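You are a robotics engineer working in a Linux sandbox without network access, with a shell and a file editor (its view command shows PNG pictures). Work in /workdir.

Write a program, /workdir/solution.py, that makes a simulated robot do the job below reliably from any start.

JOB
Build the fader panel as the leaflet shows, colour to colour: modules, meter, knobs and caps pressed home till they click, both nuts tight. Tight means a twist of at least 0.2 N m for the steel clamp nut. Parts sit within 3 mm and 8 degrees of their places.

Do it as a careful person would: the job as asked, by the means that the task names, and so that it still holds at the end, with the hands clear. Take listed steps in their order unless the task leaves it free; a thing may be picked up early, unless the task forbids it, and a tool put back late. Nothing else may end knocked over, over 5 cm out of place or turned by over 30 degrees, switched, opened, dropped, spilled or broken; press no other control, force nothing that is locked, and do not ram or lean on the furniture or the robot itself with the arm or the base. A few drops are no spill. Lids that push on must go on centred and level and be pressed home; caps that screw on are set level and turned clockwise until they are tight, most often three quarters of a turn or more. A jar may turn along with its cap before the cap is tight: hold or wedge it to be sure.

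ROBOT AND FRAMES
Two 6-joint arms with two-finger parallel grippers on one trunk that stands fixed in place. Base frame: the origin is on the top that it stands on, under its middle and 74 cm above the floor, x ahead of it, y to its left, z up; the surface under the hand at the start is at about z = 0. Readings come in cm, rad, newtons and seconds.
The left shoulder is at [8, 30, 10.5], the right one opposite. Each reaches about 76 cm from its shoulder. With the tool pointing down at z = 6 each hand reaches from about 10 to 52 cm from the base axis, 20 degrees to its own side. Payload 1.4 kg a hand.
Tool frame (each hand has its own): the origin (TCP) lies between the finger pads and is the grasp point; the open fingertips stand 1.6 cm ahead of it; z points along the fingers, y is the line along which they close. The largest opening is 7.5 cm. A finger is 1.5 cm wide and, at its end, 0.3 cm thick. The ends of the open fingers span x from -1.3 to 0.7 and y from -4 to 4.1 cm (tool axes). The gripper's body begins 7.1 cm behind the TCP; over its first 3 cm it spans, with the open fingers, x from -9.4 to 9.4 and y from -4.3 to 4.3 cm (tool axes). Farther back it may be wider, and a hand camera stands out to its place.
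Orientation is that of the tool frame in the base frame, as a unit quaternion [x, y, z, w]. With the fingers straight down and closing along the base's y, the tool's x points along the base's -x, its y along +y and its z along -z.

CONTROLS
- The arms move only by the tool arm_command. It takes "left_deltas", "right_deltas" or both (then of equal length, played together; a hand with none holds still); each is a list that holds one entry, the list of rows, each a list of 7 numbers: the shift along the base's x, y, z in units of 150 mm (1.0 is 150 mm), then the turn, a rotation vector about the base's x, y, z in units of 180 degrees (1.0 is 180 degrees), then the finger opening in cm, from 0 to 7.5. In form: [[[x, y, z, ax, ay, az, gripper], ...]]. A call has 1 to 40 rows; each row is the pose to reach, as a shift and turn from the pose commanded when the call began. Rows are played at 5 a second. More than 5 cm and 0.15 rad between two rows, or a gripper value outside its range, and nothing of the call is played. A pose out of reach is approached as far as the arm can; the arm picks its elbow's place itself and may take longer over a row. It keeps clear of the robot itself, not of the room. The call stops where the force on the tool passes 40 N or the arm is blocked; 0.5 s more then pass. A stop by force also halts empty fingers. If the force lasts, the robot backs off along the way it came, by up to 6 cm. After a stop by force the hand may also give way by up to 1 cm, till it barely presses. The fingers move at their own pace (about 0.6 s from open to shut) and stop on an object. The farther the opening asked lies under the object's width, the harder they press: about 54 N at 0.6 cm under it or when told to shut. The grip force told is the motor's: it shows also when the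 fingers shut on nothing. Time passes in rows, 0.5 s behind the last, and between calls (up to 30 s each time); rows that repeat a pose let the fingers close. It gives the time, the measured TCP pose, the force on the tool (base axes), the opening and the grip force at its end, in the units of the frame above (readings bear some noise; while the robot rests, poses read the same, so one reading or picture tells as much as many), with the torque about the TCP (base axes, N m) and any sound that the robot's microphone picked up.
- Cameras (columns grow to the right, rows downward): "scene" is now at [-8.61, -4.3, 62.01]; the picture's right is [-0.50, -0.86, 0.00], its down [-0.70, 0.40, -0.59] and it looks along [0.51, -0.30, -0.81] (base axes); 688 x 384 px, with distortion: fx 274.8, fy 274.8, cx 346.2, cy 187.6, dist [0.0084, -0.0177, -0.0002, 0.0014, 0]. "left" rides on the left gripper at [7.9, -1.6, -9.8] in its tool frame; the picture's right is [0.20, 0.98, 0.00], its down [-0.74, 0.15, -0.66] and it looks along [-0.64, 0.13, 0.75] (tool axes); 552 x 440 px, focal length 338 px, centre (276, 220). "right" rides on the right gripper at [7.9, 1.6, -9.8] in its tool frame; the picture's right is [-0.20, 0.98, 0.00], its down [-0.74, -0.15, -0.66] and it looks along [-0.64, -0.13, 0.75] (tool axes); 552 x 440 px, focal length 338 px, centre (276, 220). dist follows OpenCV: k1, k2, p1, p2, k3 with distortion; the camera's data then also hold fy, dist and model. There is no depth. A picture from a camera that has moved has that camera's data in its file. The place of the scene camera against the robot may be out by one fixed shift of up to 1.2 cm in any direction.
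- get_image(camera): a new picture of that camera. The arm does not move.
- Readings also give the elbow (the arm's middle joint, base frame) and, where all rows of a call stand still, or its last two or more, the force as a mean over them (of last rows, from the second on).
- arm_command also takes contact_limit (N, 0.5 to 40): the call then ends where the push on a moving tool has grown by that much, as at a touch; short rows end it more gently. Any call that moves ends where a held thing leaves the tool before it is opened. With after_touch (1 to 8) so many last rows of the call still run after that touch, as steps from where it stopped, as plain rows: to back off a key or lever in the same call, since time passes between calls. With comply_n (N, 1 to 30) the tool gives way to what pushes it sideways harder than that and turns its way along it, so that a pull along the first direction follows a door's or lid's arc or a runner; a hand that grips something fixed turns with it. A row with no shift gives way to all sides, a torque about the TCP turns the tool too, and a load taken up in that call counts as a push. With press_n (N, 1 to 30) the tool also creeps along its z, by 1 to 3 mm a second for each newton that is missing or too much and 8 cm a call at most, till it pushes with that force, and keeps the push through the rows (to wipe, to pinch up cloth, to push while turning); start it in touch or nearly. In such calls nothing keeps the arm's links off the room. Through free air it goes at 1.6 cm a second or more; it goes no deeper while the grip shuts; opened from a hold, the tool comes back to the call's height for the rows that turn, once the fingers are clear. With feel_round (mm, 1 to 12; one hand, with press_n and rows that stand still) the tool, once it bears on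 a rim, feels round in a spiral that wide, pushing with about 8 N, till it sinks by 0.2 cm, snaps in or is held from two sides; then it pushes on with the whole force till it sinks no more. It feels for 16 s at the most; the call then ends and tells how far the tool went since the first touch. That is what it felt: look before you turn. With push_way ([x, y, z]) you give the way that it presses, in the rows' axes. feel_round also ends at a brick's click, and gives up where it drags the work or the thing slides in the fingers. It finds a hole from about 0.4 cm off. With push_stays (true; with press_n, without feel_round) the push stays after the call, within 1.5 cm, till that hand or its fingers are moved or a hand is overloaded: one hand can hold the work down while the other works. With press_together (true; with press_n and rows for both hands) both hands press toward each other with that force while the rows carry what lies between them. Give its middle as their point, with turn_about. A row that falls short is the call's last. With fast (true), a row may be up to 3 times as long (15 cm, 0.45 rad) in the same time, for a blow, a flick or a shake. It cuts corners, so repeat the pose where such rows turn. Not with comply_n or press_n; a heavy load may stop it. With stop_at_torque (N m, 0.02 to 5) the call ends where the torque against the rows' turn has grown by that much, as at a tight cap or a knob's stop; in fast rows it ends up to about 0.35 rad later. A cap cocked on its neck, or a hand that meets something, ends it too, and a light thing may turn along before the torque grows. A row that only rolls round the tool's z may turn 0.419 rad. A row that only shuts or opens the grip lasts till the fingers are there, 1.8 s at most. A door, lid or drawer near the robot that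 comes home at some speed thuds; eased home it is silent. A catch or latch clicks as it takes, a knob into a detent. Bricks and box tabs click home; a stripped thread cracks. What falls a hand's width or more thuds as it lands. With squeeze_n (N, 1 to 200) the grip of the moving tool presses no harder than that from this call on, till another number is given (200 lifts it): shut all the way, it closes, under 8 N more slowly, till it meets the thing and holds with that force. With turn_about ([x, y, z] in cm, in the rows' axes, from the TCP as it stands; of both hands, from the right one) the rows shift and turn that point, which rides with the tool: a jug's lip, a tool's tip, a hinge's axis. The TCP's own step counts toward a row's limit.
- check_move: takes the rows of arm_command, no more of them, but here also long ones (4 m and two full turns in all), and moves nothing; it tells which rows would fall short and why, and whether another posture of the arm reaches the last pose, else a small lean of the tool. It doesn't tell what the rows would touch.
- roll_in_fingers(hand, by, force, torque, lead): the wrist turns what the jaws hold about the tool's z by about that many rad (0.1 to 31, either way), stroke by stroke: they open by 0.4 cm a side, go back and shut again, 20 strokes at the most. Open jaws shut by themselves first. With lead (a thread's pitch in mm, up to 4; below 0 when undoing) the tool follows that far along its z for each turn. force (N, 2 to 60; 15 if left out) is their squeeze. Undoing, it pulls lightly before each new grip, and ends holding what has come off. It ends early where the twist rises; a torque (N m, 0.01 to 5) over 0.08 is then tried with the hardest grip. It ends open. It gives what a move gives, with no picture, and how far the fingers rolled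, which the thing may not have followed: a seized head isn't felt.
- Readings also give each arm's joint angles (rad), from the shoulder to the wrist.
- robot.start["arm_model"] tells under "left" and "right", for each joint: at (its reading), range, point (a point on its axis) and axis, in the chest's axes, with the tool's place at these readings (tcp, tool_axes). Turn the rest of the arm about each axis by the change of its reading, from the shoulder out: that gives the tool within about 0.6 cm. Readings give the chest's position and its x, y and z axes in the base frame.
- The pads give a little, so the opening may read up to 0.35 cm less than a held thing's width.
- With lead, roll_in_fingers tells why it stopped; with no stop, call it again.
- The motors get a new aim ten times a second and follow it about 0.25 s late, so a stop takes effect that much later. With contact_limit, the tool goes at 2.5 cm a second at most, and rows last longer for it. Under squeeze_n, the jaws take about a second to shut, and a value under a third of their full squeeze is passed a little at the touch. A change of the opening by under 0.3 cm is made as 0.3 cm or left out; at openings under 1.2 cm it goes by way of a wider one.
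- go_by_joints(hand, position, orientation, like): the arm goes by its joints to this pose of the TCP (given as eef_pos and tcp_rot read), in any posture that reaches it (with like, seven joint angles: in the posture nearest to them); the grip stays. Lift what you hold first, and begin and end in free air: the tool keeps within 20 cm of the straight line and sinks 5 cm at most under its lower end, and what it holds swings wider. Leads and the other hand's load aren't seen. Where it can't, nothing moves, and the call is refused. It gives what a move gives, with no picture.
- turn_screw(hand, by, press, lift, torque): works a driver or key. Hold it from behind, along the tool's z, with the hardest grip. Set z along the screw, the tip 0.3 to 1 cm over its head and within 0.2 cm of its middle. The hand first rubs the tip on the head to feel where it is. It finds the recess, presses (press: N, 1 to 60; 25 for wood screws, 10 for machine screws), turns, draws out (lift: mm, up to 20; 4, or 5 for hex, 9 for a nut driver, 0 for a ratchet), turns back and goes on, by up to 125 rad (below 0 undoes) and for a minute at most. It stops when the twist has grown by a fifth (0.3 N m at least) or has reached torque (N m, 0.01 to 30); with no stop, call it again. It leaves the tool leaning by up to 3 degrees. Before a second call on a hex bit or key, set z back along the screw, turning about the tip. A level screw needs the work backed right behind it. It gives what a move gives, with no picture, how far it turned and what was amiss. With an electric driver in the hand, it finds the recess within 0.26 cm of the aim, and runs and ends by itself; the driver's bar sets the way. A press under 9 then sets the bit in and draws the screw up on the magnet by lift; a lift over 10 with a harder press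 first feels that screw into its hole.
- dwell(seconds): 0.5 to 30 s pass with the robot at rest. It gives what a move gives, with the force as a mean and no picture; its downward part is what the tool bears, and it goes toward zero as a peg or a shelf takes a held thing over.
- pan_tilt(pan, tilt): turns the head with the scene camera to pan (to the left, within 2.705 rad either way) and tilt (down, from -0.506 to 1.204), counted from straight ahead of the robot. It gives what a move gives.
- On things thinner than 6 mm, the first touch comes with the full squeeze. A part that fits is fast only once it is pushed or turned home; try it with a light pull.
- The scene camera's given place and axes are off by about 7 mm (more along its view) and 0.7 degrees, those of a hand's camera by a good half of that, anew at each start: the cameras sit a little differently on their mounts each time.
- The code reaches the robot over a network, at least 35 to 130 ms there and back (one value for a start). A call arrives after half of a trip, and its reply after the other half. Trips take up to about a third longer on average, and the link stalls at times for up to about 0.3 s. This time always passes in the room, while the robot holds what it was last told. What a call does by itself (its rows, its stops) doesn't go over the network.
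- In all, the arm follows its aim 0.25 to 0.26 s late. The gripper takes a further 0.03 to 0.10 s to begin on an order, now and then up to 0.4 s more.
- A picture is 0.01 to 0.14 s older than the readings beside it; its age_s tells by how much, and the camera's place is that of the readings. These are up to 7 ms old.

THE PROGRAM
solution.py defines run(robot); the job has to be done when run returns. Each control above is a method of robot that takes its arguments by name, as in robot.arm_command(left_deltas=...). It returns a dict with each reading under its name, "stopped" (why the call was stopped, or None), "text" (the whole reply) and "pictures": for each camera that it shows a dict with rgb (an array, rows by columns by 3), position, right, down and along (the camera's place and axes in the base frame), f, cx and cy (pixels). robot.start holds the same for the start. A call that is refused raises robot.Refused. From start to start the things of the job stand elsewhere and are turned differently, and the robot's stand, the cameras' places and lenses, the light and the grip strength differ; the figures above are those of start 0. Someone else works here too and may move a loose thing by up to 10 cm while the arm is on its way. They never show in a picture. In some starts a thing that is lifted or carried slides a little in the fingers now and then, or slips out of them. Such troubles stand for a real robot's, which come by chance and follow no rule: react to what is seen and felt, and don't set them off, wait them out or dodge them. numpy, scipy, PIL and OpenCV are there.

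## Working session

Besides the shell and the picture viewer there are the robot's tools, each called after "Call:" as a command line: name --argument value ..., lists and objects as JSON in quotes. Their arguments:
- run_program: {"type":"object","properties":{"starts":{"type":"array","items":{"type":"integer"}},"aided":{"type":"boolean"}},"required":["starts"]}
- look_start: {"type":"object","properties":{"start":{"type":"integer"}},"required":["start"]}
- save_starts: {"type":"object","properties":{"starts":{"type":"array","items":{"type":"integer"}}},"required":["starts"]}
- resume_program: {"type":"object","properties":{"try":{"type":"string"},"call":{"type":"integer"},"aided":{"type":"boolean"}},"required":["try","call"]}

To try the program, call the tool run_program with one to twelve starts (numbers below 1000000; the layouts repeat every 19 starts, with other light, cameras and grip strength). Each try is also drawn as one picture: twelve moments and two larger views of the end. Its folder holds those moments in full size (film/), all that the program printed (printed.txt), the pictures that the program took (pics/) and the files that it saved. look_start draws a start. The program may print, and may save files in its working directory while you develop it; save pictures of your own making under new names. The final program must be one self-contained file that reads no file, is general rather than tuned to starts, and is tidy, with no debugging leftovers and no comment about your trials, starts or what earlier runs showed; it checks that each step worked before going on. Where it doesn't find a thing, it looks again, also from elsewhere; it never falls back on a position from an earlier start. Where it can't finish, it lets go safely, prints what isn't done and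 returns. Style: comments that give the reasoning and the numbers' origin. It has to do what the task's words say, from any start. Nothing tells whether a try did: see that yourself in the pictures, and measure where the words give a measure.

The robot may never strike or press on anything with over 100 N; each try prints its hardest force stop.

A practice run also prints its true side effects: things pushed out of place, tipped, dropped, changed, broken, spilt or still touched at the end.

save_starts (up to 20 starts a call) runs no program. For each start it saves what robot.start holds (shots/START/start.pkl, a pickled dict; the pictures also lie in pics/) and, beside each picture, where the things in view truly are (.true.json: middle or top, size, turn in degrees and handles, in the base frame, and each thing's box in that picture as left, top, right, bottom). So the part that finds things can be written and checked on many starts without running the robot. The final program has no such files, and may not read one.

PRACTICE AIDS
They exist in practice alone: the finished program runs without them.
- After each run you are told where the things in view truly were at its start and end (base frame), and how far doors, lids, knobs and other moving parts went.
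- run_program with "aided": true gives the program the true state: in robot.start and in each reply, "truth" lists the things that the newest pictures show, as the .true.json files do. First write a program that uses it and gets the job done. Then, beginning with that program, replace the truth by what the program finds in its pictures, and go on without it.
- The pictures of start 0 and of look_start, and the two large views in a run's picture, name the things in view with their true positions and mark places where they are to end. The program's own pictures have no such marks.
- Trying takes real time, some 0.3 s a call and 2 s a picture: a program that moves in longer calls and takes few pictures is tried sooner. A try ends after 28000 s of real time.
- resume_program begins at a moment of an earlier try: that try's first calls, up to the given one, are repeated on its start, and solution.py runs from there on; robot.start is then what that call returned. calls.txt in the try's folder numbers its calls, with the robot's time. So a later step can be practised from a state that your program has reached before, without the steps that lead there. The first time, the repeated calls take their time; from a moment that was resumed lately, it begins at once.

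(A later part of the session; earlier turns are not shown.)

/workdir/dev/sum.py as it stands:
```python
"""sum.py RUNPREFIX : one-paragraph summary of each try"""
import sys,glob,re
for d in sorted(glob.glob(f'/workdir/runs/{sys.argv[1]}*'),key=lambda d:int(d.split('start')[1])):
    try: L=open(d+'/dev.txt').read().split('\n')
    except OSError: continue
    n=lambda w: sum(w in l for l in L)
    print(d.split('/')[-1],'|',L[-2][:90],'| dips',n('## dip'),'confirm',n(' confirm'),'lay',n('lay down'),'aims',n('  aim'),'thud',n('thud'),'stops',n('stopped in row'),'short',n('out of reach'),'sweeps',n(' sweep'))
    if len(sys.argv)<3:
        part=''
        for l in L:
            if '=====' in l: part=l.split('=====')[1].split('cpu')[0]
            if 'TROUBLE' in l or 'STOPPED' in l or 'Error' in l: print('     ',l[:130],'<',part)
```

```bash
cd /workdir; cat src/h_look.py src/i_hands.py
```

```text
from g_grasp import *
from base import say  # DEV

# ---------------------------------------------------------------------------
# Getting about and looking round.
# ---------------------------------------------------------------------------


class Trouble(Exception):
    """A step went wrong in a way that a new try may mend."""


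class Load:
    """A thing in the fingers. hold is its pose in the tool's frame, and origin the move that took it.

    One camera tells its distance only by its size, to a millimetre or two; farther is the
    correction along the line of sight that contacts at known heights have shown.
    """

    def __init__(self, thing, hold, origin, farther):
        self.thing, self.origin, self.width, self.farther = thing, origin, origin.width, farther
        # The pads centre it and turn its nearest axis along the way they close.
        across = hold[1, :3]
        k = np.argmax(np.abs(across))
        R = hold[:3, :3] if thing.kind.turns == 24 and k < 2 else (
            rotation(np.cross(hold[:3, k] * np.sign(across[k]), EY)) @ hold[:3, :3])
        self.point = min((grip[0] for grip in thing.kind.grips), key=lambda p: np.linalg.norm(apply(hold, p)))
        self.hold = pose(apply(hold, self.point) * (1, 0, 1) - R @ self.point, R)
        self.expect(self.hold, (0.25, 0.04, 0.15), (0.7, 2.5, 0.7))

    def expect(self, hold, shift, degrees):
        self.usual, self.scatter = hold, spread(pose(apply(hold, self.point)), shift, np.array(degrees) * DEG)

    @property
    def points(self):
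        return apply(self.hold, self.thing.kind.points)

    def see(self, picture, mount):
        """Measures the hold. False if the thing isn't seen in the fingers."""
        back = inverse(mount)
        fit = best_fit(picture, self.thing.shape, back @ self.usual, carried(back, self.scatter), tries=2)
        if fit.support < 0.6 or fit.strain > 3.5:
            # It may have slid or swung between the pads.
            wide = spread(back @ pose(apply(self.hold, self.point)), (0.5, 0.06, 0.4), np.array([2, 12, 2]) * DEG)
            other = best_fit(picture, self.thing.shape, back @ self.hold, wide)
            if other.support > fit.support + 0.08:
                fit = other
                self.expect(mount @ fit.T, (0.3, 0.05, 0.3), (1, 4, 1))
        self.support = fit.support
        if fit.support > 0.4:
            self.hold = mount @ shifted(fit.T, self.farther * unit(apply(fit.T, self.point)))
        return fit.support > 0.4

    def touches(self, picture, T, height):
        """Learns from a picture that showed it at T while it bore on something of known height."""
        sight = unit(apply(T, self.point) - picture.camera[:3, 3])
        self.farther = float(np.clip(self.farther + 0.8 * (height - T[2, 3]) / sight[2], -0.3, 0.3))


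class Scout:
    """Both arms, the bench, and all that it takes to know where things are."""

    # Half a module's length round each thing may be in the way after someone has moved it,
    # so long ways keep above the tallest of them.
    CLUTTER = box_solid((-100, -150, 0), (150, 150, MAT + 4.2))

    def __init__(self, robot):
        self.robot = robot
        self.arms = [Arm(robot, hand) for hand in ("left", "right")]
        self.random = np.random.default_rng(0)
        self.bench, self.planner, self.views = None, None, {}

    # -- Moving ---------------------------------------------------------------

    def obstacles(self, arm):
        other = next(a for a in self.arms if a is not arm)
        studs = box_solid((-10.2, -17.2, 0), (10.2, 11.2, STUD_TOP)).moved(self.bench.console)
        return Obstacles(self.bench.room + self.bench.solids() + arm_solids(other) + [self.CLUTTER, studs])

    def verify(self, arm):
        """Raises Trouble if the last move was stopped or the load has gone."""
        if arm.load and arm.opening < arm.load.width - 0.6:
            self.lose(arm)
        if arm.reply["stopped"]:
            raise Trouble(f"the {arm.hand} arm was stopped: {arm.reply['stopped']}")

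    def lose(self, arm):
        thing, arm.load = arm.load.thing, None
        self.bench.leads.append((arm.tool[:3, 3] * (1, 1, 0) + MAT * EZ, thing.colour or thing.kind))
        raise Trouble(f"the {thing} has left the fingers")

    def travel(self, arm, q):
        """Takes an arm to joint readings by a free way, after the other one has made room."""
        for other in self.arms:
            if other is not arm and not other.parked:
                self.park(other)
        self.drive(arm, q)

    def drive(self, arm, q):
        load = arm.load.points if arm.load else np.zeros((0, 3))
        for _ in range(3):
            path = plan_way(arm, q, self.obstacles(arm), load)
            if path is None:
                raise Trouble(f"no free way for the {arm.hand} arm")
            arm.parked = False
            arm.follow(path)
            self.verify(arm)
            if np.abs(arm.q - q).max() < 0.07:
                return
            say('  fell short', arm.q - q)  # DEV
        raise Trouble(f"the {arm.hand} arm doesn't get there")

    def glide(self, arm, *goals, free=True):
        """Moves the tool along straight lines."""
        path, origin = [], arm.tool
        for goal in goals:
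            part, origin = arm.line(goal, origin=origin), goal
            if part is None:
                raise Trouble(f"beyond the {arm.hand} arm's reach")
            path += part
        arm.follow(path, free=free)
        self.verify(arm)

    def rise(self, arm, height):
        arm.follow([raised(arm, arm.here, h) for h in np.linspace(0, height, int(height) + 2)[1:]])
        self.verify(arm)

    def park(self, arm):
        """Folds an arm high on its own side, as far out as the wall allows."""
        outward, obstacles = np.sign(arm.chain.foot[1]) * arm.chain.sign[0], self.obstacles(arm)
        for heading in (50, 35, 20, 5):
            q = np.array([outward * heading * DEG, -0.11, 1.87, 1.38, np.pi / 2, 0])
            if obstacles.room(arm, q, OPEN) >= 3:
                break
        self.drive(arm, q)
        arm.parked = True

    # -- Taking pictures ------------------------------------------------------

    def look(self, arm, pressing=False):
        """A picture of the hand's camera, placed by the console where that is in view."""
        model, bench = arm.model, self.bench
        model.drift = np.eye(4)
        picture = arm.picture()
        if arm.load:
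            picture.shows_load = arm.load.see(picture, model.mount)
            picture.blockers += [s.moved(inverse(model.mount) @ arm.load.hold) for s in arm.load.thing.shape.solids]
        T, covariance = model.prior(picture.state, bench.console)
        if pressing:
            # The joints give behind their encoders.
            covariance = covariance + spread(inverse(model.mount), 0.35, 1.0 * DEG)
        screens = [solid.moved(inverse(picture.camera)) for thing in bench.loose() for solid in thing.solids]
        fit = best_fit(picture, bench.built, T, covariance, screens, tries=6 if len(model.sightings) < 8 else 2)
        picture.anchored = fit.support > (0.6 if len(model.sightings) < 8 else 0.5) and fit.count > 60
        if picture.anchored:
            miss = gap(picture.camera @ inverse(model.mount), bench.console @ inverse(model.mount @ fit.T))  # DEV
            say('   look', arm.hand, round(fit.support, 2), fit.count, round(fit.strain, 1), miss[:3], miss[3:] / DEG, *(('load', round(arm.load.support, 2), apply(arm.load.hold, arm.load.point), gap(arm.load.usual, arm.load.hold)[3:] / DEG) if arm.load else ()))  # DEV
            if not pressing and fit.support > 0.6:
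                model.learn(picture.state, bench.console, fit)
            picture.camera = bench.console @ inverse(fit.T)
            model.drift = picture.camera @ inverse(arm.tool @ model.mount)
        else:  # DEV
            say('   look', arm.hand, 'free', round(fit.support, 2), fit.count, *(('load', round(arm.load.support, 2), apply(arm.load.hold, arm.load.point), gap(arm.load.usual, arm.load.hold)[3:] / DEG) if arm.load else ()))  # DEV
        return picture

    def study(self, arm):
        picture = self.look(arm)
        self.bench.notice(picture)
        return picture

    def locate_console(self):
        """Finds the console with the scene camera, turning the head if it has to."""
        data, (pan, tilt) = self.robot.start["pictures"]["scene"], self.robot.start["head pan, tilt"]
        for turn_by in (0, 0, 0.4, -0.4, 0.8):
            console = find_console(Picture(data))
            if console is not None:
                self.bench = Bench(console)
                self.planner = Planner(self.bench, self.arms)
                return
            self.robot.pan_tilt(pan=pan + turn_by, tilt=tilt)
            data = self.robot.get_image(camera="scene")["pictures"]["scene"]
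        raise Trouble("the console isn't in sight")

    def aimed_at(self, arm, point, distances, count):
        """Random readings with which the camera looks at a point from such a distance; the sight lines."""
        yaw, tilt, distance = self.random.uniform((-np.pi, -0.25, distances[0]), (np.pi, 0.5, distances[1]), (count, 3)).T
        R = Rotation.from_euler("ZY", np.c_[yaw, -tilt]).as_matrix() @ DOWN
        sight = R @ arm.model.mount[:3, 2] * distance[:, None]
        q = arm.model.rough_readings(pose(point - sight - R @ arm.model.mount[:3, 3], R))
        good = arm.chain.leeway(q) > 0.07
        return q[good], sight[good]

    def see_fingers(self, arm):
        """The fingers show how the camera sits on the hand."""
        picture = arm.picture()
        picture.blockers = []
        fit = best_fit(picture, finger_shape(arm.hand, arm.opening), *arm.model.prior(None, np.eye(4)))
        say('   fingers', arm.opening, round(fit.support, 2))  # DEV
        if fit.support > 0.5:
            arm.model.learn(None, np.eye(4), fit)

    def calibrate(self, arm):
        """Looks at the console from the postures that tell most about the arm's errors."""
        console, model, obstacles = self.bench.console, arm.model, self.obstacles(arm)
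        self.see_fingers(arm)
        views = []
        for distances in ((19, 30), (25, 45)):
            if len(views) < 30:
                readings, sights = self.aimed_at(arm, apply(console, (0, -2, DECK)), distances, 300)
                views += [(q, np.linalg.norm(sight)) for q, sight in zip(readings[:70], sights)
                          if obstacles.room(arm, q, OPEN) > 1.5]

        def gain(view):
            q, distance = view
            _, J, scatter = model.expect((q, np.sign(q - arm.q)), console)
            learnt = np.linalg.slogdet(np.eye(6) + np.linalg.solve(scatter * (distance / 20) ** 2, J @ model.covariance @ J.T))[1]
            # The first view is a plain one that shows the whole console.
            return learnt - (3 * abs(q[5]) + abs(distance - 27) if not done else 0)

        done = 0
        for _ in range(min(12, len(views))):
            q, _ = views.pop(int(np.argmax([gain(view) for view in views])))
            arm.grip = (OPEN, 5, 3, 1.8, OPEN)[done]
            try:
                self.travel(arm, q)
            except Trouble:
                continue
            if self.look(arm).anchored:
                model.drift, done = np.eye(4), done + 1
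                if done == 5:
                    say('calibrated', arm.hand, gap(model.design, model.mount)[:3], model.value[:6] / DEG, model.value[6:9])  # DEV
                    return
                if done > 1:
                    self.see_fingers(arm)
        raise Trouble(f"the {arm.hand} camera doesn't find the console")

    def overviews(self, arm):
        """Postures high over the table, each with the cells of the bench's grid that it shows well."""
        if arm not in self.views:
            cells, obstacles, lens = self.bench.cells, self.obstacles(arm), arm.picture()
            screens, views = self.bench.room[2:] + self.bench.frame.solids, []
            # The hand points down, more or less, at any heading and roll.
            for q in self.random.uniform([-1.8, -0.4, 0.8, 0.9, 1.0, -1.95], [1.8, 0.7, 2.1, 1.48, 2.15, 1.95], (1200, 6)):
                T = arm.model.tool(q)
                if len(views) < 350 and 9 < T[2, 3] < 30 and T[2, 2] < -0.6 and obstacles.room(arm, q, OPEN) > 2:
                    lens.camera = T @ arm.model.mount
                    sight = cells - lens.camera[:3, 3]
                    distance = np.linalg.norm(sight, axis=1)
                    shown = (distance < 43) & (-sight[:, 2] > 0.6 * distance) & lens.inside(lens.pixel(cells), 18)
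                    shown[shown] = lens.shows(cells[shown], screens, 0.5)
                    views.append((q, shown))
            self.views[arm] = views
        return self.views[arm]

    def sweep(self, arm, interest, least, until=lambda: False):
        """Takes the overviews that show most of the interesting cells, whose interest then fades."""
        views = self.overviews(arm)
        for _ in range(10):
            worth = [interest @ shown - 2 * np.abs(q - arm.q).max() for q, shown in views]
            q, shown = views[int(np.argmax(worth))]
            if until() or (interest * (interest > 0.2)) @ shown < least:
                return
            del views[int(np.argmax(worth))]
            arm.grip = OPEN
            try:
                self.travel(arm, q)
            except Trouble:
                continue
            self.study(arm)
            interest[shown] *= 0.1

    def survey(self):
        self.locate_console()
        bench = self.bench
        for arm in self.arms:
            self.park(arm)
        interest = np.ones(len(bench.cells))
        for arm in self.arms:
            self.calibrate(arm)
            # Each arm's errors tell a little about where the robot truly stands against the console.
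            base = sum(a.model.value[Calibration.FOOT][:2] for a in self.arms) * 0.4
            bench.room = room_solids(bench.console, flat_pose(*base, 0))
            share = np.where(bench.cells[:, 1] * arm.chain.foot[1] > 0, 1, 0.15 if arm is self.arms[0] else 1)
            mine = interest * share
            self.sweep(arm, mine, 5)
            interest = mine / share
        for thing in bench.all_of(BAR):
            bench.blocks = [box_solid((-1.3, -11, -BLOCKS), (1.3, 11, -0.1)).moved(thing.rested())]
        say('survey', [(str(t), t.middle.round(1).tolist(), round(t.doubt, 2)) for t in bench.things])  # DEV

    def inspect(self, point, earlier=()):
        return self.study(self.view(point, earlier))

    def view(self, point, earlier=()):
        """Brings a camera near a point, on another side than the earlier pictures were. Returns its arm."""
        options = []
        for arm in self.arms:
            readings, sights = self.aimed_at(arm, point, (16, 34), 600)
            costs = 0.25 * np.linalg.norm(sights, axis=1) + 0.3 * np.abs(readings - arm.q).max(axis=1) + arm.parked
            for picture in earlier:
                costs += 6 * np.maximum(unit(sights) @ unit(point - picture.camera[:3, 3]) - 0.6, 0)
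            options += [(cost, arm, q, sight) for cost, q, sight in zip(costs, readings, sights)]
        screens = Obstacles(self.bench.room[1:] + [s for s in self.bench.solids() if s.clearance(point) > 0.7])
        obstacles = {arm: self.obstacles(arm) for arm in self.arms}
        for _, arm, q, sight in sorted(options, key=lambda option: option[0])[:200]:
            line = point + 0.5 * EZ - np.linspace(0.05, 0.8, 25)[:, None] * sight
            if screens.clearance(line) > 0.3 and obstacles[arm].room(arm, q, OPEN) > 0.5:
                arm.grip = OPEN
                self.travel(arm, q)
                return arm
        raise Trouble("no view of that place")

    def find(self, kind, colour):
        """A loose part of this kind: known already, or looked for where there are signs of it, then everywhere."""
        bench, tried = self.bench, []

        def known():
            return [thing for thing in bench.all_of(kind, colour) if not thing.seated]

        for search in range(3):
            for _ in range(8):
                if known():
                    return known()[0]
                # A cap of that colour may have been taken for another kind.
                signs = [(t.middle, t.views) for t in bench.loose() if t.kind in CAPS and t.colour == colour
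                         and kind in CAPS and (not t.sure or t.doubt > 0.3 or len(bench.all_of(t.kind, colour)) > 1)]
                signs = [(point, []) for point, what in bench.leads[::-1] if what in (kind, colour or kind)
                         and all(np.linalg.norm((point - t.middle)[:2]) > 2.5 for t in bench.things)] + signs
                signs = [s for s in signs if sum(np.linalg.norm(s[0] - point) < 3 for point in tried) < 2]
                if not signs:
                    break
                point, views = signs[0]
                tried.append(point)
                say(' inspect', point)  # DEV
                try:
                    self.inspect(point, views)
                except Trouble:
                    tried.append(point)
            # Who moves a thing leaves it within 10 cm.
            last = bench.last_seen.get((kind, colour))
            near = np.ones(len(bench.cells)) if last is None or search else (
                np.linalg.norm((bench.cells - last)[:, :2], axis=1) < 14) * 3.0
            say(' sweep', search, last)  # DEV
            for arm in sorted(self.arms, key=lambda a: np.linalg.norm(near @ bench.cells / near.sum() - a.chain.foot)):
                self.sweep(arm, near, 4, known)
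        if known():
            return known()[0]
        raise Trouble(f"the {colour + ' ' if colour else ''}{kind.name} is nowhere to be seen")
from h_look import *

# ---------------------------------------------------------------------------
# Taking parts and laying them down.
# ---------------------------------------------------------------------------


class Hands(Scout):
    HOVER = 3.0  # the last look at a part is from this far above the grip

    def __init__(self, robot):
        super().__init__(robot)
        self.farther = {}  # for each hand and kind, the corrections of the parts that went home

    def approach(self, kind, colour, home):
        """Brings a hand over a part, until the look from there confirms the plan."""
        arm, picture = None, None
        for _ in range(8):
            thing = self.find(kind, colour)
            move = self.planner.plan(thing, home)
            say(' plan', thing, thing.middle, round(np.degrees(np.arccos(np.clip(thing.pose[2, 2], -1, 1)))), round(thing.doubt, 2), thing.sure, move and (move.arm.hand, move.direct, round(move.cost, 1), round(np.degrees(np.arccos(-move.pick[2, 2]))), move.opening))  # DEV
            fresh = picture in thing.views[:1]
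            if move is None or fresh and not thing.sure:
                arm, picture = None, self.inspect(thing.middle, thing.views)
                continue
            q = move.arm.reaches(shifted(move.pick, -self.HOVER * move.down), 0.03)
            q = raised(move.arm, move.arm.model.readings(move.pick), self.HOVER) if q is None else q
            shift, twist = np.linalg.norm(gap(move.arm.tool, move.arm.model.tool(q)).reshape(2, 3), axis=1)
            if fresh and arm is move.arm and shift < 1.5 and twist < 0.35:
                return thing, move
            arm = move.arm
            arm.grip = move.opening
            self.travel(arm, q)
            picture = self.study(arm)
        raise Trouble(f"no sure way to take the {thing}")

    def take(self, kind, colour, home):
        thing, move = self.approach(kind, colour, home)
        arm = move.arm
        arm.grip = move.opening
        self.glide(arm, shifted(move.pick, -2.0 * move.down), move.pick)
        arm.settle(move.pick, (0.15, 0.15, 0.1), 1.5 * DEG, tries=3)
        say(' at pick', gap(move.pick, arm.tool)[:3], arm.force)  # DEV
        self.bench.forget(thing)
        if np.linalg.norm(gap(move.pick, arm.tool)[:3]) < 0.5:
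            hold = inverse(arm.tool) @ thing.pose
            arm.set_grip(0, squeeze_n=200)
            say(' gripped', arm.opening, move.width)  # DEV
            # The pads give by about a millimetre.
            if abs(arm.opening - move.width + 0.08) < 0.3:
                arm.load = Load(thing, hold, move, np.median(self.farther.get((arm.hand, kind), [0.0])))
                self.rise(arm, self.HOVER)
                self.watch(arm)
                return arm
        self.let_go(arm, move.opening)
        self.bench.leads.append((thing.middle, colour or kind))
        raise Trouble(f"the fingers didn't get the {thing} as planned")

    def watch(self, arm, pressing=False):
        """A look that has to show the load in the fingers."""
        self.verify(arm)
        picture = self.look(arm, pressing)
        if not picture.shows_load:
            raise Trouble(f"the {arm.load.thing} isn't seen in the fingers")
        return picture

    def let_go(self, arm, opening):
        arm.load = None
        arm.relax()
        arm.set_grip(opening)
        self.rise(arm, self.HOVER)

    def lay_down(self, arm, home):
        """Lays the load on a free place, turned as far upright as the hand can."""
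        load = arm.load
        for _ in range(4):
            found = self.planner.set_down(arm, load.thing, inverse(load.hold), load.width, home)
            if found is None:
                break
            T = found[1] @ load.hold
            self.travel(arm, raised(arm, arm.model.readings(found[1]), self.HOVER))
            self.study(arm)
            moved = np.linalg.norm(gap(T, found[1] @ load.hold).reshape(2, 3), axis=1) > (0.4, 0.1)
            if not moved.any() and Obstacles(self.bench.solids()).clearance(apply(T, load.thing.kind.points)) > 0.8:
                say(' lay down at', apply(T, load.thing.kind.middle), round(np.degrees(np.arccos(np.clip(T[2, 2], -1, 1)))), round(found[0], 1))  # DEV
                return self.release_at(arm, T @ inverse(load.hold))
        self.put_back(arm)

    def put_back(self, arm):
        """Returns the load to where it was taken from."""
        load, goal = arm.load, arm.load.origin.pick
        self.travel(arm, raised(arm, arm.model.readings(goal), self.HOVER))
        sunk = load.thing.level - apply(goal, load.points)[:, 2].min()
        say(' put back', sunk)  # DEV
        self.release_at(arm, shifted(goal, max(sunk, 0) * EZ))

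    def release_at(self, arm, goal):
        load = arm.load
        kind, T = load.thing.kind, goal @ load.hold
        # Commanded 2 mm too deep, the soft arm sets it down with about 2 N.
        self.glide(arm, shifted(goal, 1.5 * EZ), shifted(goal, -0.2 * EZ), free=False)
        self.let_go(arm, load.width + RELEASE + 0.6)
        R = righted(T[:3, :3])
        lying = Thing(kind, load.thing.colour, pose(apply(T, kind.middle) - R @ kind.middle, R))
        lying.pose = lying.rested()
        self.bench.things.append(lying)
        self.study(arm)

    def free_hands(self, home):
        """After trouble: gets whatever is held safely out of the fingers."""
        for arm in self.arms:
            for way in (lambda: self.lay_down(arm, home), lambda: self.put_back(arm), lambda: self.put_back(arm)):
                if arm.load:
                    try:
                        way()
                    except Trouble as trouble:
                        say('TROUBLE in freeing', trouble)  # DEV
                        continue
```

```bash
cd /workdir; cat src/g_grasp.py src/e_space.py
```

```text
from f_find import *

# ---------------------------------------------------------------------------
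# Which arm takes a part, how, and where it goes next.
# Costs are in rough units of risk: 1 is a noticeably worse grip or posture.
# ---------------------------------------------------------------------------

PITCHES = np.arange(-36, 37, 6) * DEG  # beyond this the gripper's body comes down on the table
RELEASE = 0.9  # how much wider than a part the fingers open to let go of it


class Move:
    """An arm takes a thing from the tool pose pick, coming along down with the fingers that far open."""

    def __init__(self, arm, pick, down, width, opening, cost):
        self.arm, self.pick, self.down, self.width, self.opening, self.cost = arm, pick, down, width, opening, cost
        self.direct = True


def strain(arm, poses, rise):
    """The cost of coming near the joints' ends at these poses or that far above them; infinite beyond reach."""
    leeway = np.minimum(*(arm.chain.leeway(arm.model.rough_readings(T)) for T in (poses, shifted(poses, rise * EZ))))
    return np.where(leeway > 0.045, 6 * np.maximum(0.2 - leeway, 0), np.inf)


def cheapest(costs, most):
    """The indices of the lowest finite costs, in their order."""
    order = np.argsort(costs, axis=None)[:most]
    return zip(*np.unravel_index(order[np.isfinite(costs.flat[order])], costs.shape))


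def righted(R):
    """The way that a part which is let go in this attitude falls: on the face that is lowest."""
    up = R[2]
    return R @ rotation(unit(np.cross(np.eye(3)[np.argmax(np.abs(up))] * np.sign(up), up))
                        * np.arccos(min(1.0, np.abs(up).max())))


class Picks:
    """The tool poses from which the fingers can take a thing as it lies."""

    def __init__(self, thing, obstacles):
        self.thing, self.obstacles = thing, obstacles
        self.fitting, self.possible, self.questions = {}, {}, 0
        self.own = None if thing.kind.small else Obstacles(thing.solids)
        kind, T = thing.kind, thing.pose
        corners = apply(T, kind.corners)
        pitch, aside, short = (v.ravel() for v in np.meshgrid(PITCHES, (0, 0.35, -0.35), (0, 0.3, 0.7)))
        poses, downs, widths, costs = [], [], [], []
        for point, axis, width in kind.grips:
            middle, closing = apply(T, point), T[:3, :3] @ axis
            if abs(closing[2]) > (0.1 if kind.turns == 24 and axis[2] == 0 else 0.6):
                continue
            for y in (closing, -closing):
                down = unit(y * y[2] - EZ)
                z = np.outer(np.cos(pitch), down) + np.outer(np.sin(pitch), np.cross(y, down))
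                R = np.stack([np.cross(y, z), np.broadcast_to(y, z.shape), z], axis=-1)
                # The fingertips' lower corner stays 0.25 cm above the thing's underside.
                depth = min(kind.bite, ((corners - middle) @ down).max() - 0.25) - short
                bite = (depth - np.maximum(*((x - aside) * -np.sin(pitch) for x in (0.73, -0.54)))) / np.cos(pitch)
                held_at = np.c_[aside, 0 * aside, TIP - bite]
                poses.append(pose(middle - (R @ held_at[..., None])[..., 0], R)[bite > -0.3])
                cost = (2 * np.abs(aside) + 2 * short + 3 * np.maximum(0.3 - bite, 0) + 3 * abs(y[2])
                        + 0.3 * (axis is not kind.grips[0][1] and kind.turns < 4) + 0.3 * abs(point[1]))
                costs.append(cost[bite > -0.3])
                downs += [down] * len(costs[-1])
                widths += [width] * len(costs[-1])
        self.poses, self.costs = np.concatenate(poses or [np.zeros((0, 4, 4))]), np.concatenate(costs or [[]])
        self.downs, self.widths = downs, widths
        self.grabs = inverse(T) @ self.poses  # the tool in the thing's frame

    def cost_for(self, arm):
        # The last term makes a plan stay the same when it is made anew on the way.
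        turn_to = 1 - (np.einsum("nij,ij->n", self.poses[:, :3, :3], arm.tool[:3, :3]) - 1) / 2
        room = guard_room(self.poses, 3.0)
        return (self.costs + strain(arm, self.poses, 2.0) + 0.25 * np.sqrt(np.abs(turn_to))
                + np.where(room > -2, 0.6 * np.maximum(2.5 - room, 0), np.inf))

    def fit(self, i):
        """(opening, added cost) with which the fingers get round the thing, or None."""
        if i not in self.fitting:
            T, self.fitting[i] = self.poses[i], None
            for spare, margin, cost in ((1.6, 0.4, 0), (1.1, 0.2, 0.4), (0.7, 0.05, 1.2)):
                opening = min(OPEN, self.widths[i] + spare)
                if self.obstacles.admit(T, opening, margin) and (not self.own or self.own.admit(T, opening, 0)):
                    self.fitting[i] = opening, cost
                    break
        return self.fitting[i]

    def move(self, arm, i, cost):
        fit, q = self.fit(i), arm.reaches(self.poses[i], 0.03)
        if (arm, i) not in self.possible:
            self.possible[arm, i] = (fit and q is not None and self.obstacles.room(arm, q, fit[0]) > 0
                                     and self.allowed(arm, q, fit[0]))
        if self.possible[arm, i]:
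            return Move(arm, self.poses[i], self.downs[i], self.widths[i], fit[0], cost + fit[1])
        return None

    def allowed(self, arm, q, opening):
        """Near the robot's body, only the robot can tell. The command leads the tool by some millimetres."""
        if guard_room(arm.chain.forward(q), opening) > 3:
            return True
        self.questions += 1
        above = raised(arm, q, 3)
        return self.questions < 80 and arm.may_go([above, q, q + np.sign(q - above) * arm.DRAG], opening)


class Planner:
    def __init__(self, bench, arms):
        self.bench, self.arms = bench, arms

    def obstacles(self, but=None):
        return Obstacles(self.bench.room + self.bench.solids(but))

    @staticmethod
    def home_costs(arm, kind, grabs, home):
        """For each grab (the tool in the part's frame) and each of the part's like turns: tool pose and cost."""
        places = home @ kind.spins @ grabs[:, None]
        lean = np.arccos(np.clip(-grabs[:, 2, 2], -1, 1))
        cost = np.where(lean < 27 * DEG, (lean / (14 * DEG)) ** 2, np.inf)
        cost = np.repeat(cost[:, None], kind.turns, axis=1)
        some = np.isfinite(cost[:, 0])
        cost[some] += strain(arm, places[some], kind.brim - kind.seat + 0.6)
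        return places, cost

    def way_home(self, arm, home):
        """The pose at home in which the held thing is best put in, or None."""
        thing = arm.load.thing
        places, costs = self.home_costs(arm, thing.kind, inverse(arm.load.hold)[None], home)
        obstacles = self.obstacles()
        for _, k in cheapest(costs, 24):
            if obstacles.admit(shifted(places[0, k], 0.15 * EZ), arm.opening + RELEASE, 0.1):
                return home @ thing.kind.spins[k]
        return None

    def direct(self, picks, home):
        """The best move that takes a thing straight home, or None."""
        kind, best = picks.thing.kind, None
        for arm in self.arms:
            first = picks.cost_for(arm)
            some = np.flatnonzero(np.isfinite(first))
            places, costs = self.home_costs(arm, kind, picks.grabs[some], home)
            costs += first[some, None]
            for i, k in cheapest(costs, 600):
                if best and costs[i, k] >= best.cost:
                    break
                move = picks.fit(some[i]) and picks.move(arm, some[i], costs[i, k])
                if (move and (not best or move.cost < best.cost)
                        and picks.obstacles.admit(places[i, k], move.width + RELEASE, 0.15)):
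                    best = move
        return best

    @staticmethod
    def set_down_costs(kind, grabs):
        """For each grab and each pitch of the tool: the cost of letting go of the part like that."""
        ups = np.array([tool_pose(np.zeros(3), 0, pitch)[2, :3] for pitch in PITCHES])
        tilt = np.arccos(np.clip(grabs[:, 2, :3] @ ups.T, -1, 1))
        # Up to 33 degrees a part falls upright; with more it is only a step on the way.
        askew = np.abs(tilt - np.pi / 2 * np.rint(tilt / (np.pi / 2)))
        return (np.where(askew < 33 * DEG, (askew / (18 * DEG)) ** 2, np.inf) + (PITCHES / (30 * DEG)) ** 2
                + 8 * np.rint(tilt / (np.pi / 2)))

    def spots(self, thing, home, obstacles):
        """Free places on board and table, and the cost of each: they should be handy for the arm nearest home."""
        points = apply(self.bench.console, self.bench.GRID[self.bench.GRID[:, 0] > -22])
        points[:, 2] = self.bench.ground(points)
        level = np.ptp(self.bench.ground(points[:, None] + 2.5 * self.bench.AROUND), axis=1) == 0
        room = np.min([solid.clearance(points + 0.4 * EZ) for solid in obstacles.solids[2:]], axis=0)
        radius = min((np.linalg.norm((points - arm.chain.foot)[:, :2], axis=1) for arm in self.arms),
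                     key=lambda r: r[np.argmin(np.linalg.norm(points - home[:3, 3], axis=1))])
        cost = (0.1 * np.maximum(np.abs(radius - 31) - 5, 0) + 0.4 * np.maximum(6 - room, 0)
                + 0.01 * np.linalg.norm(points - thing.middle, axis=1))
        free = level & (room > 3.5)
        return points[free], cost[free]

    def set_down(self, arm, thing, grab, width, home):
        """(cost, tool pose) for laying a held thing down where it can be taken better; None if there is no place."""
        kind, obstacles = thing.kind, self.obstacles(thing)
        spots, spot_costs = self.spots(thing, home, obstacles)
        pitch_costs = self.set_down_costs(kind, grab[None])[0]
        tools, costs = [], []
        for j, in cheapest(pitch_costs, 3):
            R = turned(tool_pose(np.zeros(3), 0, PITCHES[j])[:3, :3], 18)
            middle = R @ apply(inverse(grab), kind.middle)
            middle[:, 2] = (apply(inverse(grab), kind.corners) @ R[0, 2]).min()
            tools.append(pose(spots[:, None] - middle, R))
            costs.append(pitch_costs[j] + spot_costs[:, None] + strain(arm, tools[-1], 2.0)
                         + np.where(guard_room(tools[-1], 4.0) > 3, 0, np.inf))
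        if not costs:
            return None
        # A little chance keeps the candidates from being all alike.
        tools, costs = np.array(tools), np.array(costs)
        others, found, trials = Obstacles(obstacles.solids[2:]), [], 0
        for index in cheapest(costs + np.random.default_rng(0).random(costs.shape), 1500):
            T = tools[index] @ inverse(grab)
            points = apply(T, kind.points)
            if (np.ptp(self.bench.ground(points)) > 0 or others.clearance(points) < 1.2
                    or not obstacles.admit(shifted(tools[index], 0.1 * EZ), width + RELEASE, 0.5)):
                continue
            R = righted(T[:3, :3])
            lying = Thing(kind, thing.colour, pose(apply(T, kind.middle) - R @ kind.middle, R))
            lying.level = spots[index[1], 2]
            lying.pose = shifted(lying.pose, (lying.level - apply(lying.pose, kind.corners)[:, 2].min()) * EZ)
            onward = self.direct(Picks(lying, obstacles), home) if lying.upright else None
            found.append((costs[index] + (onward.cost if onward else 8 + spot_costs[index[1]]), tools[index]))
            trials += 4 if onward or not lying.upright else 1
            if trials >= 24:
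                break
        return min(found, key=lambda f: f[0], default=None)

    def plan(self, thing, home):
        """The best move with a thing: straight home, or else to a place from where it gets there."""
        picks = Picks(thing, self.obstacles(thing))
        best = self.direct(picks, home)
        for arm in self.arms:
            later = self.set_down_costs(thing.kind, picks.grabs).min(axis=1, initial=np.inf)
            first, tried = picks.cost_for(arm) + 3.5, []  # a second handling has its own risk
            for i, in cheapest(first + later, 400):
                if len(tried) == 3 or best and first[i] + later[i] >= best.cost:
                    break
                if any(np.abs(picks.poses[i, :3, :3] - R).max() < 0.08 for R in tried):
                    continue
                move = picks.fit(i) and picks.move(arm, i, first[i])
                if move:
                    tried.append(move.pick[:3, :3])
                    rest = self.set_down(arm, thing, picks.grabs[i], move.width, home)
                    move.cost, move.direct = move.cost + (rest[0] if rest else np.inf), False
                    if rest and (not best or move.cost < best.cost):
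                        best = move
        return best
from d_arm import *

# ---------------------------------------------------------------------------
# What is in the hand's way, and ways round it.
# ---------------------------------------------------------------------------

BOARD = (-11.6, 20.4, -43.2, 37.2)  # the parts board: x and y bounds in the console's frame


def post_solid(x, y, radius, z0, z1):
    angle = np.arange(8) * np.pi / 4
    return Solid([(x + 1.04 * radius * np.cos(a), y + 1.04 * radius * np.sin(a), z) for a in angle for z in (z0, z1)])


def room_solids(console, base=np.eye(4)):
    """Table, board, leaflet, walls and cloth as the scene camera shows them round the console,
    the last three with a centimetre to spare; then the robot's own mast and feet."""
    lean = 28 * np.tan(20 * DEG)
    room = [box_solid((BOARD[0], BOARD[2], -5), (BOARD[1], BOARD[3], MAT)),
            Solid([(x, y, z) for y in (-26, 20) for x, z in ((22.0, 0), (40, 0), (22.0 + lean, 28), (40, 28))]),
            box_solid((42, -100, 0), (60, 100, 90)), box_solid((-60, 65, 0), (60, 90, 90)),
            box_solid((-12, -80, 0), (14, -49, 7))]
    robot = [post_solid(0, 0, radius, 0, top) for radius, top in ((5.5, 6), (3.8, 11), (2.8, 70))]
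    for y in (30, -30):
        robot += [box_solid((2.5, y - 10.2, 0), (9.8, y + 10.2, 0.5)), post_solid(6.2, y, 3.8, 0, 13)]
    table = box_solid((-100, -150, -9), (150, 150, 0))
    return [table] + [s.moved(console) for s in room] + [s.moved(base) for s in robot]


@functools.lru_cache(maxsize=32)
def hand_points(opening):
    """Points on the hand (tool frame), and how much room to leave round each."""
    fingers = []
    for z in (TIP, 1.0, 0.5, 0.0, -0.7, -1.4, -2.5, -3.7, -5.0, -6.5):
        far = max(-7.0, -0.54 - 0.86 * (TIP - z))
        thick = np.interp(z, (-5.1, -1.4, TIP), (2.4, 0.74, 0.28))
        for share in np.linspace(0, 1, min(6, int((0.73 - far) / 0.7) + 2)):
            x, out = 0.73 + share * (far - 0.73), thick + share * (0.28 - thick)
            fingers += [(x, side * (opening / 2 + y), z) for side in (1, -1) for y in (0, out)]
    # The body's size is given for its first 3 cm; the wrist behind it is off the tool's axis.
    body = [(x, y, -7.1) for x in np.linspace(-9.4, 9.4, 9) for y in np.linspace(-4.3, 4.3, 5)]
    body += [(x, y, -11.5) for x in np.linspace(-9.4, 9.4, 5) for y in (-4.3, 0, 4.3)]
    body += [(x, y, z) for x in (-8.4, -4.4, -0.4) for y in (-4, 0, 4) for z in (-16, -21)]
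    return np.array(fingers + body), np.r_[np.zeros(len(fingers)), np.full(len(body), 0.3)]


# The robot keeps its hands off its own body, going by its readings. These capsules (ends, radius)
# and spheres on the hand agree with check_move's answers to about 1 cm.
BODY = [((0, 0, 0), (0, 0, 8.6), 4.6), ((0, 0, 0), (0, 0, 70), 2.0)] + [
    capsule for y in (30, -30) for capsule in (((6, y, 0), (6, y, 9.2), 6.9), ((6, y - 7, 3.4), (6, y + 7, 3.4), 4.5))]
BODY_FROM, BODY_TO, BODY_RADIUS = (np.array(column, float) for column in zip(*BODY))


def guard_room(T, opening):
    """How far a hand whose pose reads T (or each of many) is from where the robot's guard stops it."""
    half = opening / 2
    spheres = np.array([(9, 0, -9.7, 0), (-4.4, 0, -17.9, 2.7)] + [(x, side * y, z, radius) for side in (1, -1)
                       for x, y, z, radius in ((1.1, half - 0.5, -0.2, 0.9), (-2.7, half - 1.8, -5.8, 4.4), (-8.4, 4.8, -7.7, 0.5))])
    offset = (spheres[:, :3] @ np.swapaxes(T[..., :3, :3], -1, -2) + T[..., None, :3, 3])[..., None, :] - BODY_FROM
    along = BODY_TO - BODY_FROM
    share = np.clip((offset * along).sum(-1) / (along * along).sum(-1), 0, 1)
    return (np.linalg.norm(offset - share[..., None] * along, axis=-1) - BODY_RADIUS - spheres[:, 3:]).min(axis=(-1, -2))


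class Obstacles:
    """Solids gathered for quick tests of many points."""

    def __init__(self, solids):
        self.solids = list(solids)
        self.low = np.array([s.corners.min(axis=0) for s in self.solids])
        self.high = np.array([s.corners.max(axis=0) for s in self.solids])

    def clearance(self, points, pad=0.0, most=3.0):
        """The least distance of the points from the solids, or most if it is more than that."""
        near = ((self.low < points.max(axis=0) + most) & (self.high > points.min(axis=0) - most)).all(axis=1)
        solids = [s for s, is_near in zip(self.solids, near) if is_near]
        if not solids:
            return most
        planes = np.concatenate([s.planes for s in solids])
        first = np.cumsum([0] + [len(s.planes) for s in solids[:-1]])
        distance = np.maximum.reduceat(planes[:, :3] @ points.T + planes[:, 3:], first)
        return min(most, float((distance - pad).min()))

    def room(self, arm, q, opening, load=np.zeros((0, 3))):
        """The clearance of hand, load (points in the tool's frame), elbow and forearm at these readings."""
        points, pad = hand_points(round(opening, 1))
        read, _, joints = arm.chain.frames(q)
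        joints = apply(arm.model.base, joints[2:4])
        forearm = joints[0] + np.linspace(0, 1, 4)[:, None] * (joints[1] - joints[0])
        return min(self.clearance(apply(arm.model.tool(q), np.r_[points, load]), np.r_[pad, np.zeros(len(load))]),
                   self.clearance(forearm, 4.5, 8.0), guard_room(read, opening) + 0.6)

    def admit(self, T, opening, margin):
        """Whether the hand fits in at T, also if it is off sideways by margin."""
        points, pad = hand_points(round(opening, 1))
        points = apply(T, points) + margin * np.array([EX, EY, -EX, -EY])[:, None]
        return self.clearance(points.reshape(-1, 3), np.tile(pad, 4), 0.5) > 0.1


def arm_solids(arm):
    """An arm as boxes, for the other one to keep away from and to know what it hides."""
    joints = arm.chain.frames(arm.q)[2]
    cube = np.array(list(itertools.product((-4, 4), repeat=3)))
    ends = [joints[1], joints[2], joints[3], apply(arm.tool, (-4.4, 0, -14))]
    links = [Solid(np.r_[a + cube, b + cube]) for a, b in zip(ends, ends[1:])]
    return links + [Solid(apply(arm.tool, hand_points(round(arm.opening, 1))[0])[::3])]


def raised(arm, q, height):
    """Readings for the same pose that much higher; where the wrist or the reach ends, as near as may be."""
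    T = shifted(arm.model.tool(q), height * EZ)
    inward = unit((arm.chain.foot - T[:3, 3]) * (1, 1, 0))
    for back in range(12):
        lifted = arm.model.readings(shifted(T, back * inward))
        if lifted is not None:
            return arm.chain.within(lifted, 0.05)
    return q


def plan_way(arm, goal, obstacles, load=np.zeros((0, 3))):
    """A path of readings to the goal (readings): up, across by the joints, and down.

    load holds points of a held thing in the tool's frame. None if no free way is found.
    """

    def room(q):
        return obstacles.room(arm, q, max(arm.opening, arm.grip), load)

    def free(a, b, margin):
        n = int(np.abs(b - a) @ (45, 35, 30, 22, 22, 14) / 2.5) + 1
        order = np.argsort(np.abs(np.arange(n + 1) - n / 2))
        return all(room(a + (b - a) * k / n) >= margin for k in order)

    def steps(q, height):
        return [raised(arm, q, h) for h in np.arange(1.5, height + 0.1, 1.5)]

    start, random = arm.here, np.random.default_rng(0)
    heights = sorted(itertools.product((0, 3, 6, 9, 12), repeat=2), key=sum)
    for margin in (2.0, 1.0, 0.3):
        for up, down in heights:
            rise, fall = [start] + steps(start, up), ([goal] + steps(goal, down))[::-1]
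            if min(room(rise[-1]), room(fall[0])) < margin:
                continue
            # A corner is given twice, so that the lagging arm doesn't cut it.
            ends = rise[2::2] + rise[-1:] * bool(up), fall[:1] * bool(down) + fall
            if free(rise[-1], fall[0], margin):
                return ends[0] + ends[1]
            for _ in range(30 if up == down >= 6 else 0):
                via = (rise[-1] + fall[0]) / 2 + random.normal(size=6) * (0.3, 0.3, 0.3, 0.2, 0.2, 0.6)
                via = arm.chain.within(via, 0.05)
                if free(rise[-1], via, margin) and free(via, fall[0], margin):
                    return ends[0] + [via] + ends[1]
    return None


DOWN = np.diag([-1.0, 1.0, -1.0])  # the tool's axes with the fingers down and the camera looking along +x


def tool_pose(position, yaw=0.0, tilt=0.0):
    """Fingers down, the camera looking towards yaw; a tilt swings the fingertips that way."""
    return pose(position, rotation(yaw * EZ) @ rotation(-tilt * EY) @ DOWN)


def turned(R, count):
    """A rotation, turned about the vertical in count equal steps."""
    return Rotation.from_rotvec(np.outer(np.arange(count) * 2 * np.pi / count, EZ)).as_matrix() @ R
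```

```bash
cd /workdir; python dev/sum.py 029 2>&1 | cut -c1-260 | head -90; grep -n -B22 "aren't on the nut" runs/029_start2/dev.txt | head -70 | cut -c1-220
```

```text
029_start0 | 1211 1415s UNDONE [] cpu 93 | dips 23 confirm 20 lay 4 aims 76 thud 0 stops 0 short 0 sweeps 0
      113 152s TROUBLE the yellow module has left the fingers <  yellow module 
      830 1015s TROUBLE the yellow knob sits too badly in the fingers <  yellow knob 
029_start1 | 2347 1241s UNDONE ['green knob', 'red fader cap', 'yellow fader cap', 'blue fader cap', 'g | dips 11 confirm 11 lay 0 aims 27 thud 0 stops 0 short 0 sweeps 0
      867 780s TROUBLE no sure way to take the blue knob <  blue knob 
      1163 821s TROUBLE no sure way to take the blue knob <  blue knob 
      1459 862s TROUBLE no sure way to take the blue knob <  blue knob 
      1755 903s TROUBLE no sure way to take the blue knob <  blue knob 
      2051 944s TROUBLE no sure way to take the blue knob <  blue knob 
      2067 966s TROUBLE no sure way to take the green knob <  green knob 
      2083 984s TROUBLE no sure way to take the green knob <  green knob 
      2106 1010s TROUBLE no sure way to take the green knob <  green knob 
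      2125 1033s TROUBLE no sure way to take the green knob <  green knob 
      2147 1058s TROUBLE no sure way to take the green knob <  green knob 
      2247 1114s TROUBLE no sure way to take the green knob <  green knob 
      2280 1155s TROUBLE no sure way to take the green knob <  green knob 
      2308 1189s TROUBLE no sure way to take the green knob <  green knob 
      2327 1211s TROUBLE no sure way to take the green knob <  green knob 
      2346 1234s TROUBLE no sure way to take the green knob <  green knob 
      2346 1234s STOPPED the leaflet's next step can't be begun Traceback (most recent call last): <  green knob 
029_start2 | 323 363s UNDONE ['nut', 'nut', 'red knob', 'yellow knob', 'blue knob', 'green knob', 'red  | dips 7 confirm 7 lay 0 aims 23 thud 0 stops 0 short 0 sweeps 0
      291 322s TROUBLE the fingers aren't on the nut <  screw 
      300 333s TROUBLE the fingers aren't on the nut <  screw 
      310 345s TROUBLE the fingers aren't on the nut <  screw 
      319 357s TROUBLE the fingers aren't on the nut <  screw 
      322 360s STOPPED the fingers aren't on the nut Traceback (most recent call last): <  screw 
029_start3 | 1143 1586s UNDONE ['yellow keycap'] cpu 139 | dips 19 confirm 19 lay 3 aims 54 thud 0 stops 0 short 0 sweeps 0
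      844 962s TROUBLE no sure way to take the yellow keycap <  yellow keycap 
      860 996s TROUBLE no sure way to take the yellow keycap <  yellow keycap 
      876 1020s TROUBLE no sure way to take the yellow keycap <  yellow keycap 
      892 1051s TROUBLE no sure way to take the yellow keycap <  yellow keycap 
      908 1084s TROUBLE no sure way to take the yellow keycap <  yellow keycap 
      995 1190s TROUBLE no sure way to take the yellow keycap <  yellow keycap 
      1046 1302s TROUBLE no sure way to take the yellow fader cap <  yellow keycap 
      1078 1389s TROUBLE no sure way to take the yellow fader cap <  yellow keycap 
      1110 1478s TROUBLE no sure way to take the yellow fader cap <  yellow keycap 
      1142 1582s TROUBLE no sure way to take the yellow fader cap <  yellow keycap 
      1142 1582s STOPPED the leaflet's next step can't be begun Traceback (most recent call last): <  yellow keycap 
029_start4 | 785 1068s UNDONE ['nut', 'red knob', 'yellow knob', 'blue knob', 'green knob', 'red fader  | dips 16 confirm 8 lay 1 aims 49 thud 0 stops 1 short 0 sweeps 6
      388 490s TROUBLE the clamp bar is nowhere to be seen <  None clamp bar 
      480 679s TROUBLE the clamp bar is nowhere to be seen <  None clamp bar 
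      550 755s TROUBLE the nut sits too badly in the fingers <  None nut 
      754 1027s TROUBLE the fingers aren't on the nut <  screw 
      763 1038s TROUBLE the fingers aren't on the nut <  screw 
      772 1047s TROUBLE the fingers aren't on the nut <  screw 
      781 1059s TROUBLE the fingers aren't on the nut <  screw 
      784 1063s STOPPED the fingers aren't on the nut Traceback (most recent call last): <  screw 
029_start5 | 1474 2548s UNDONE ['nut', 'red knob', 'yellow knob', 'blue knob', 'green knob', 'red fader | dips 16 confirm 9 lay 2 aims 41 thud 0 stops 0 short 14 sweeps 24
      467 587s TROUBLE the nut doesn't go in <  None nut 
      526 635s TROUBLE the nut doesn't go in <  None nut 
      556 666s TROUBLE the nut hasn't stayed in its place <  None nut 
      647 869s TROUBLE the nut is nowhere to be seen <  None nut 
      797 1192s TROUBLE the nut is nowhere to be seen <  None nut 
      913 1421s TROUBLE the nut is nowhere to be seen <  None nut 
      1039 1670s TROUBLE the nut is nowhere to be seen <  None nut 
      1170 1926s TROUBLE the nut is nowhere to be seen <  None nut 
      1341 2281s TROUBLE the nut is nowhere to be seen <  None nut 
      1473 2544s TROUBLE the nut is nowhere to be seen <  None nut 
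      1473 2544s STOPPED the leaflet's next step can't be begun Traceback (most recent call last): <  None nut 
029_start7 | 334 392s UNDONE ['nut', 'nut', 'red knob', 'yellow knob', 'blue knob', 'green knob', 'red  | dips 9 confirm 7 lay 0 aims 26 thud 0 stops 0 short 0 sweeps 0
      303 350s TROUBLE the fingers aren't on the nut <  screw 
      312 362s TROUBLE the fingers aren't on the nut <  screw 
      321 373s TROUBLE the fingers aren't on the nut <  screw 
      330 385s TROUBLE the fingers aren't on the nut <  screw 
      333 388s STOPPED the fingers aren't on the nut Traceback (most recent call last): <  screw 
029_start8 | 1522 1573s UNDONE [] cpu 111 | dips 38 confirm 20 lay 4 aims 105 thud 0 stops 0 short 0 sweeps 2
      470 520s TROUBLE the clamp bar doesn't go in <  None clamp bar 
      486 537s TROUBLE the fingers didn't get the clamp bar as planned <  None clamp bar 
      858 1010s TROUBLE no sure way to take the red knob <  red knob 
      874 1034s TROUBLE no sure way to take the red knob <  red knob 
      890 1057s TROUBLE no sure way to take the red knob <  red knob 
      906 1080s TROUBLE no sure way to take the red knob <  red knob 
      922 1104s TROUBLE no sure way to take the red knob <  red knob 
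      1064 1169s TROUBLE no sure way to take the blue knob <  blue knob 
181-254 288s  plan nut [32.03 27.67  0.74] 0 0.29 True ('left', True, 0.7, 6, 4.12)
182-256 290s  at pick [ 0.11 -0.02 -0.04] [-0.9  0.7  0.2]
183-257 291s  gripped 2.33 2.52
184-259 292s    look left free 0.0 0 load 0.84 [-0.11  0.    0.97] [-0.22  2.03 -0.02]
185-261 296s    look left 0.71 228 4.2 [-0.18 -0.07  0.2 ] [-0.23 -0.   -0.13] load 0.83 [-0.11 -0.    0.97] [0.05 1.69 0.01]
186-261 296s   aim 9.6 0.35 [-0.63 -0.25] [ 0.9   1.38 -0.41]
187-266 300s    look left 0.69 168 1.3 [-0.02  0.07 -0.  ] [ 0.06  0.01 -0.  ] load 0.75 [-0.09  0.02  0.94] [-0.09  2.01 -0.02]
188-266 300s   aim 2.0 0.51 [0.06 0.13] [ 1.92 -0.6  -0.69]
189-271 303s    look left 0.69 175 1.6 [-0.02  0.04  0.07] [ 0.   -0.04 -0.01] load 0.73 [-0.09  0.02  0.94] [ 0.08  2.07 -0.01]
190-271 303s   aim 2.4 0.3 [-0.11  0.13] [ 1.82 -0.4  -0.98]
191-276 307s    look left 0.7 176 0.7 [-0.    0.04 -0.02] [0.05 0.04 0.01] load 0.77 [-0.07  0.02  0.91] [ 0.03  2.32 -0.02]
192-276 307s   aim 0.9 0.44 [ 0.06 -0.03] [ 1.39 -0.48 -1.03]
193-278 308s    look left 0.65 167 0.5 [-0.02  0.05 -0.07] [-0.28  0.41  0.04] load 0.78 [-0.1   0.02  0.94] [-0.05  2.09 -0.03]
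194-278 308s  ## dip nut [ 0.02  0.03 -0.77] -0.77 [ 1.84  0.46 -1.06] [-3.7  2.2 -0.8] 0.0
195-281 310s    look left 0.73 173 0.8 [ 0.09 -0.    0.14] [-0.52  0.14  0.31] load 0.81 [-0.08  0.02  0.93] [0.48 2.31 0.03]
196-281 310s  ## slid nut [-0.02 -0.02  0.06] 0.06 [-0.7  -0.1   0.44] [-0.5  0.3  4.1]
197-285 313s    look left 0.66 226 2.3 [0.06 0.1  0.08] [-0.03 -0.06  0.13]
198-285 313s  confirm nut 0.72 78 [-0.03  0.01  0.03] [-0.03  0.17 -0.1 ]
199-285 313s  ring left 24 12
200-285 313s ===== screw cpu 25
201-288 317s    look left 0.6 208 3.8 [ 0.19 -0.03  0.08] [-0.22 -0.21  0.07]
202-288 317s   nut 0.75 0.61 0.61 [0.52 2.42 2.02]
203:291 322s TROUBLE the fingers aren't on the nut
204-297 328s    look left 0.62 204 2.5 [ 0.12 -0.01  0.03] [-0.1  -0.11  0.05]
205-297 328s   nut 0.71 0.6 0.6 [0.55 2.39 2.04]
206:300 333s TROUBLE the fingers aren't on the nut
207-306 339s    look left 0.68 201 4.1 [0.22 0.04 0.1 ] [-0.17 -0.24  0.13]
208-306 339s   nut 0.79 0.62 0.61 [0.7  2.44 2.03]
209:310 345s TROUBLE the fingers aren't on the nut
210-316 352s    look left 0.64 203 2.0 [ 0.05 -0.06 -0.02] [-0.08 -0.07 -0.01]
211-316 352s   nut 0.79 0.59 0.6 [0.56 2.41 2.01]
212:319 357s TROUBLE the fingers aren't on the nut
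213:322 360s STOPPED the fingers aren't on the nut Traceback (most recent call last):
214-  File "/workdir/dev/drive.py", line 68, in run
215-    try: job.work()
216-         ~~~~~~~~^^
217-  File "/workdir/src/j_job.py", line 305, in work
218-    if self.install(kind, colour, self.bench.console @ flat_pose(x, y, kind.seat)):
219-       ~~~~~~~~~~~~^^^^^^^^^^^^^^^^^^^^^^^^^^^^^^^^^^^^^^^^^^^^^^^^^^^^^^^^^^^^^^^
220-  File "/workdir/src/j_job.py", line 292, in install
221-    self.nuts[-1].screw(Screwing.SNUG if len(self.nuts) == 2 else None)
222-    ~~~~~~~~~~~~~~~~~~~^^^^^^^^^^^^^^^^^^^^^^^^^^^^^^^^^^^^^^^^^^^^^^^^
223-  File "/workdir/src/j_job.py", line 249, in screw
224-    self.run_down()
225-    ~~~~~~~~~~~~~^^
226-  File "/workdir/src/j_job.py", line 224, in run_down
227-    self.take_hold(12)
228-    ~~~~~~~~~~~~~~^^^^
229-  File "/workdir/src/j_job.py", line 207, in take_hold
230:    raise Trouble("the fingers aren't on the nut")
231:h_look.Trouble: the fingers aren't on the nut
```

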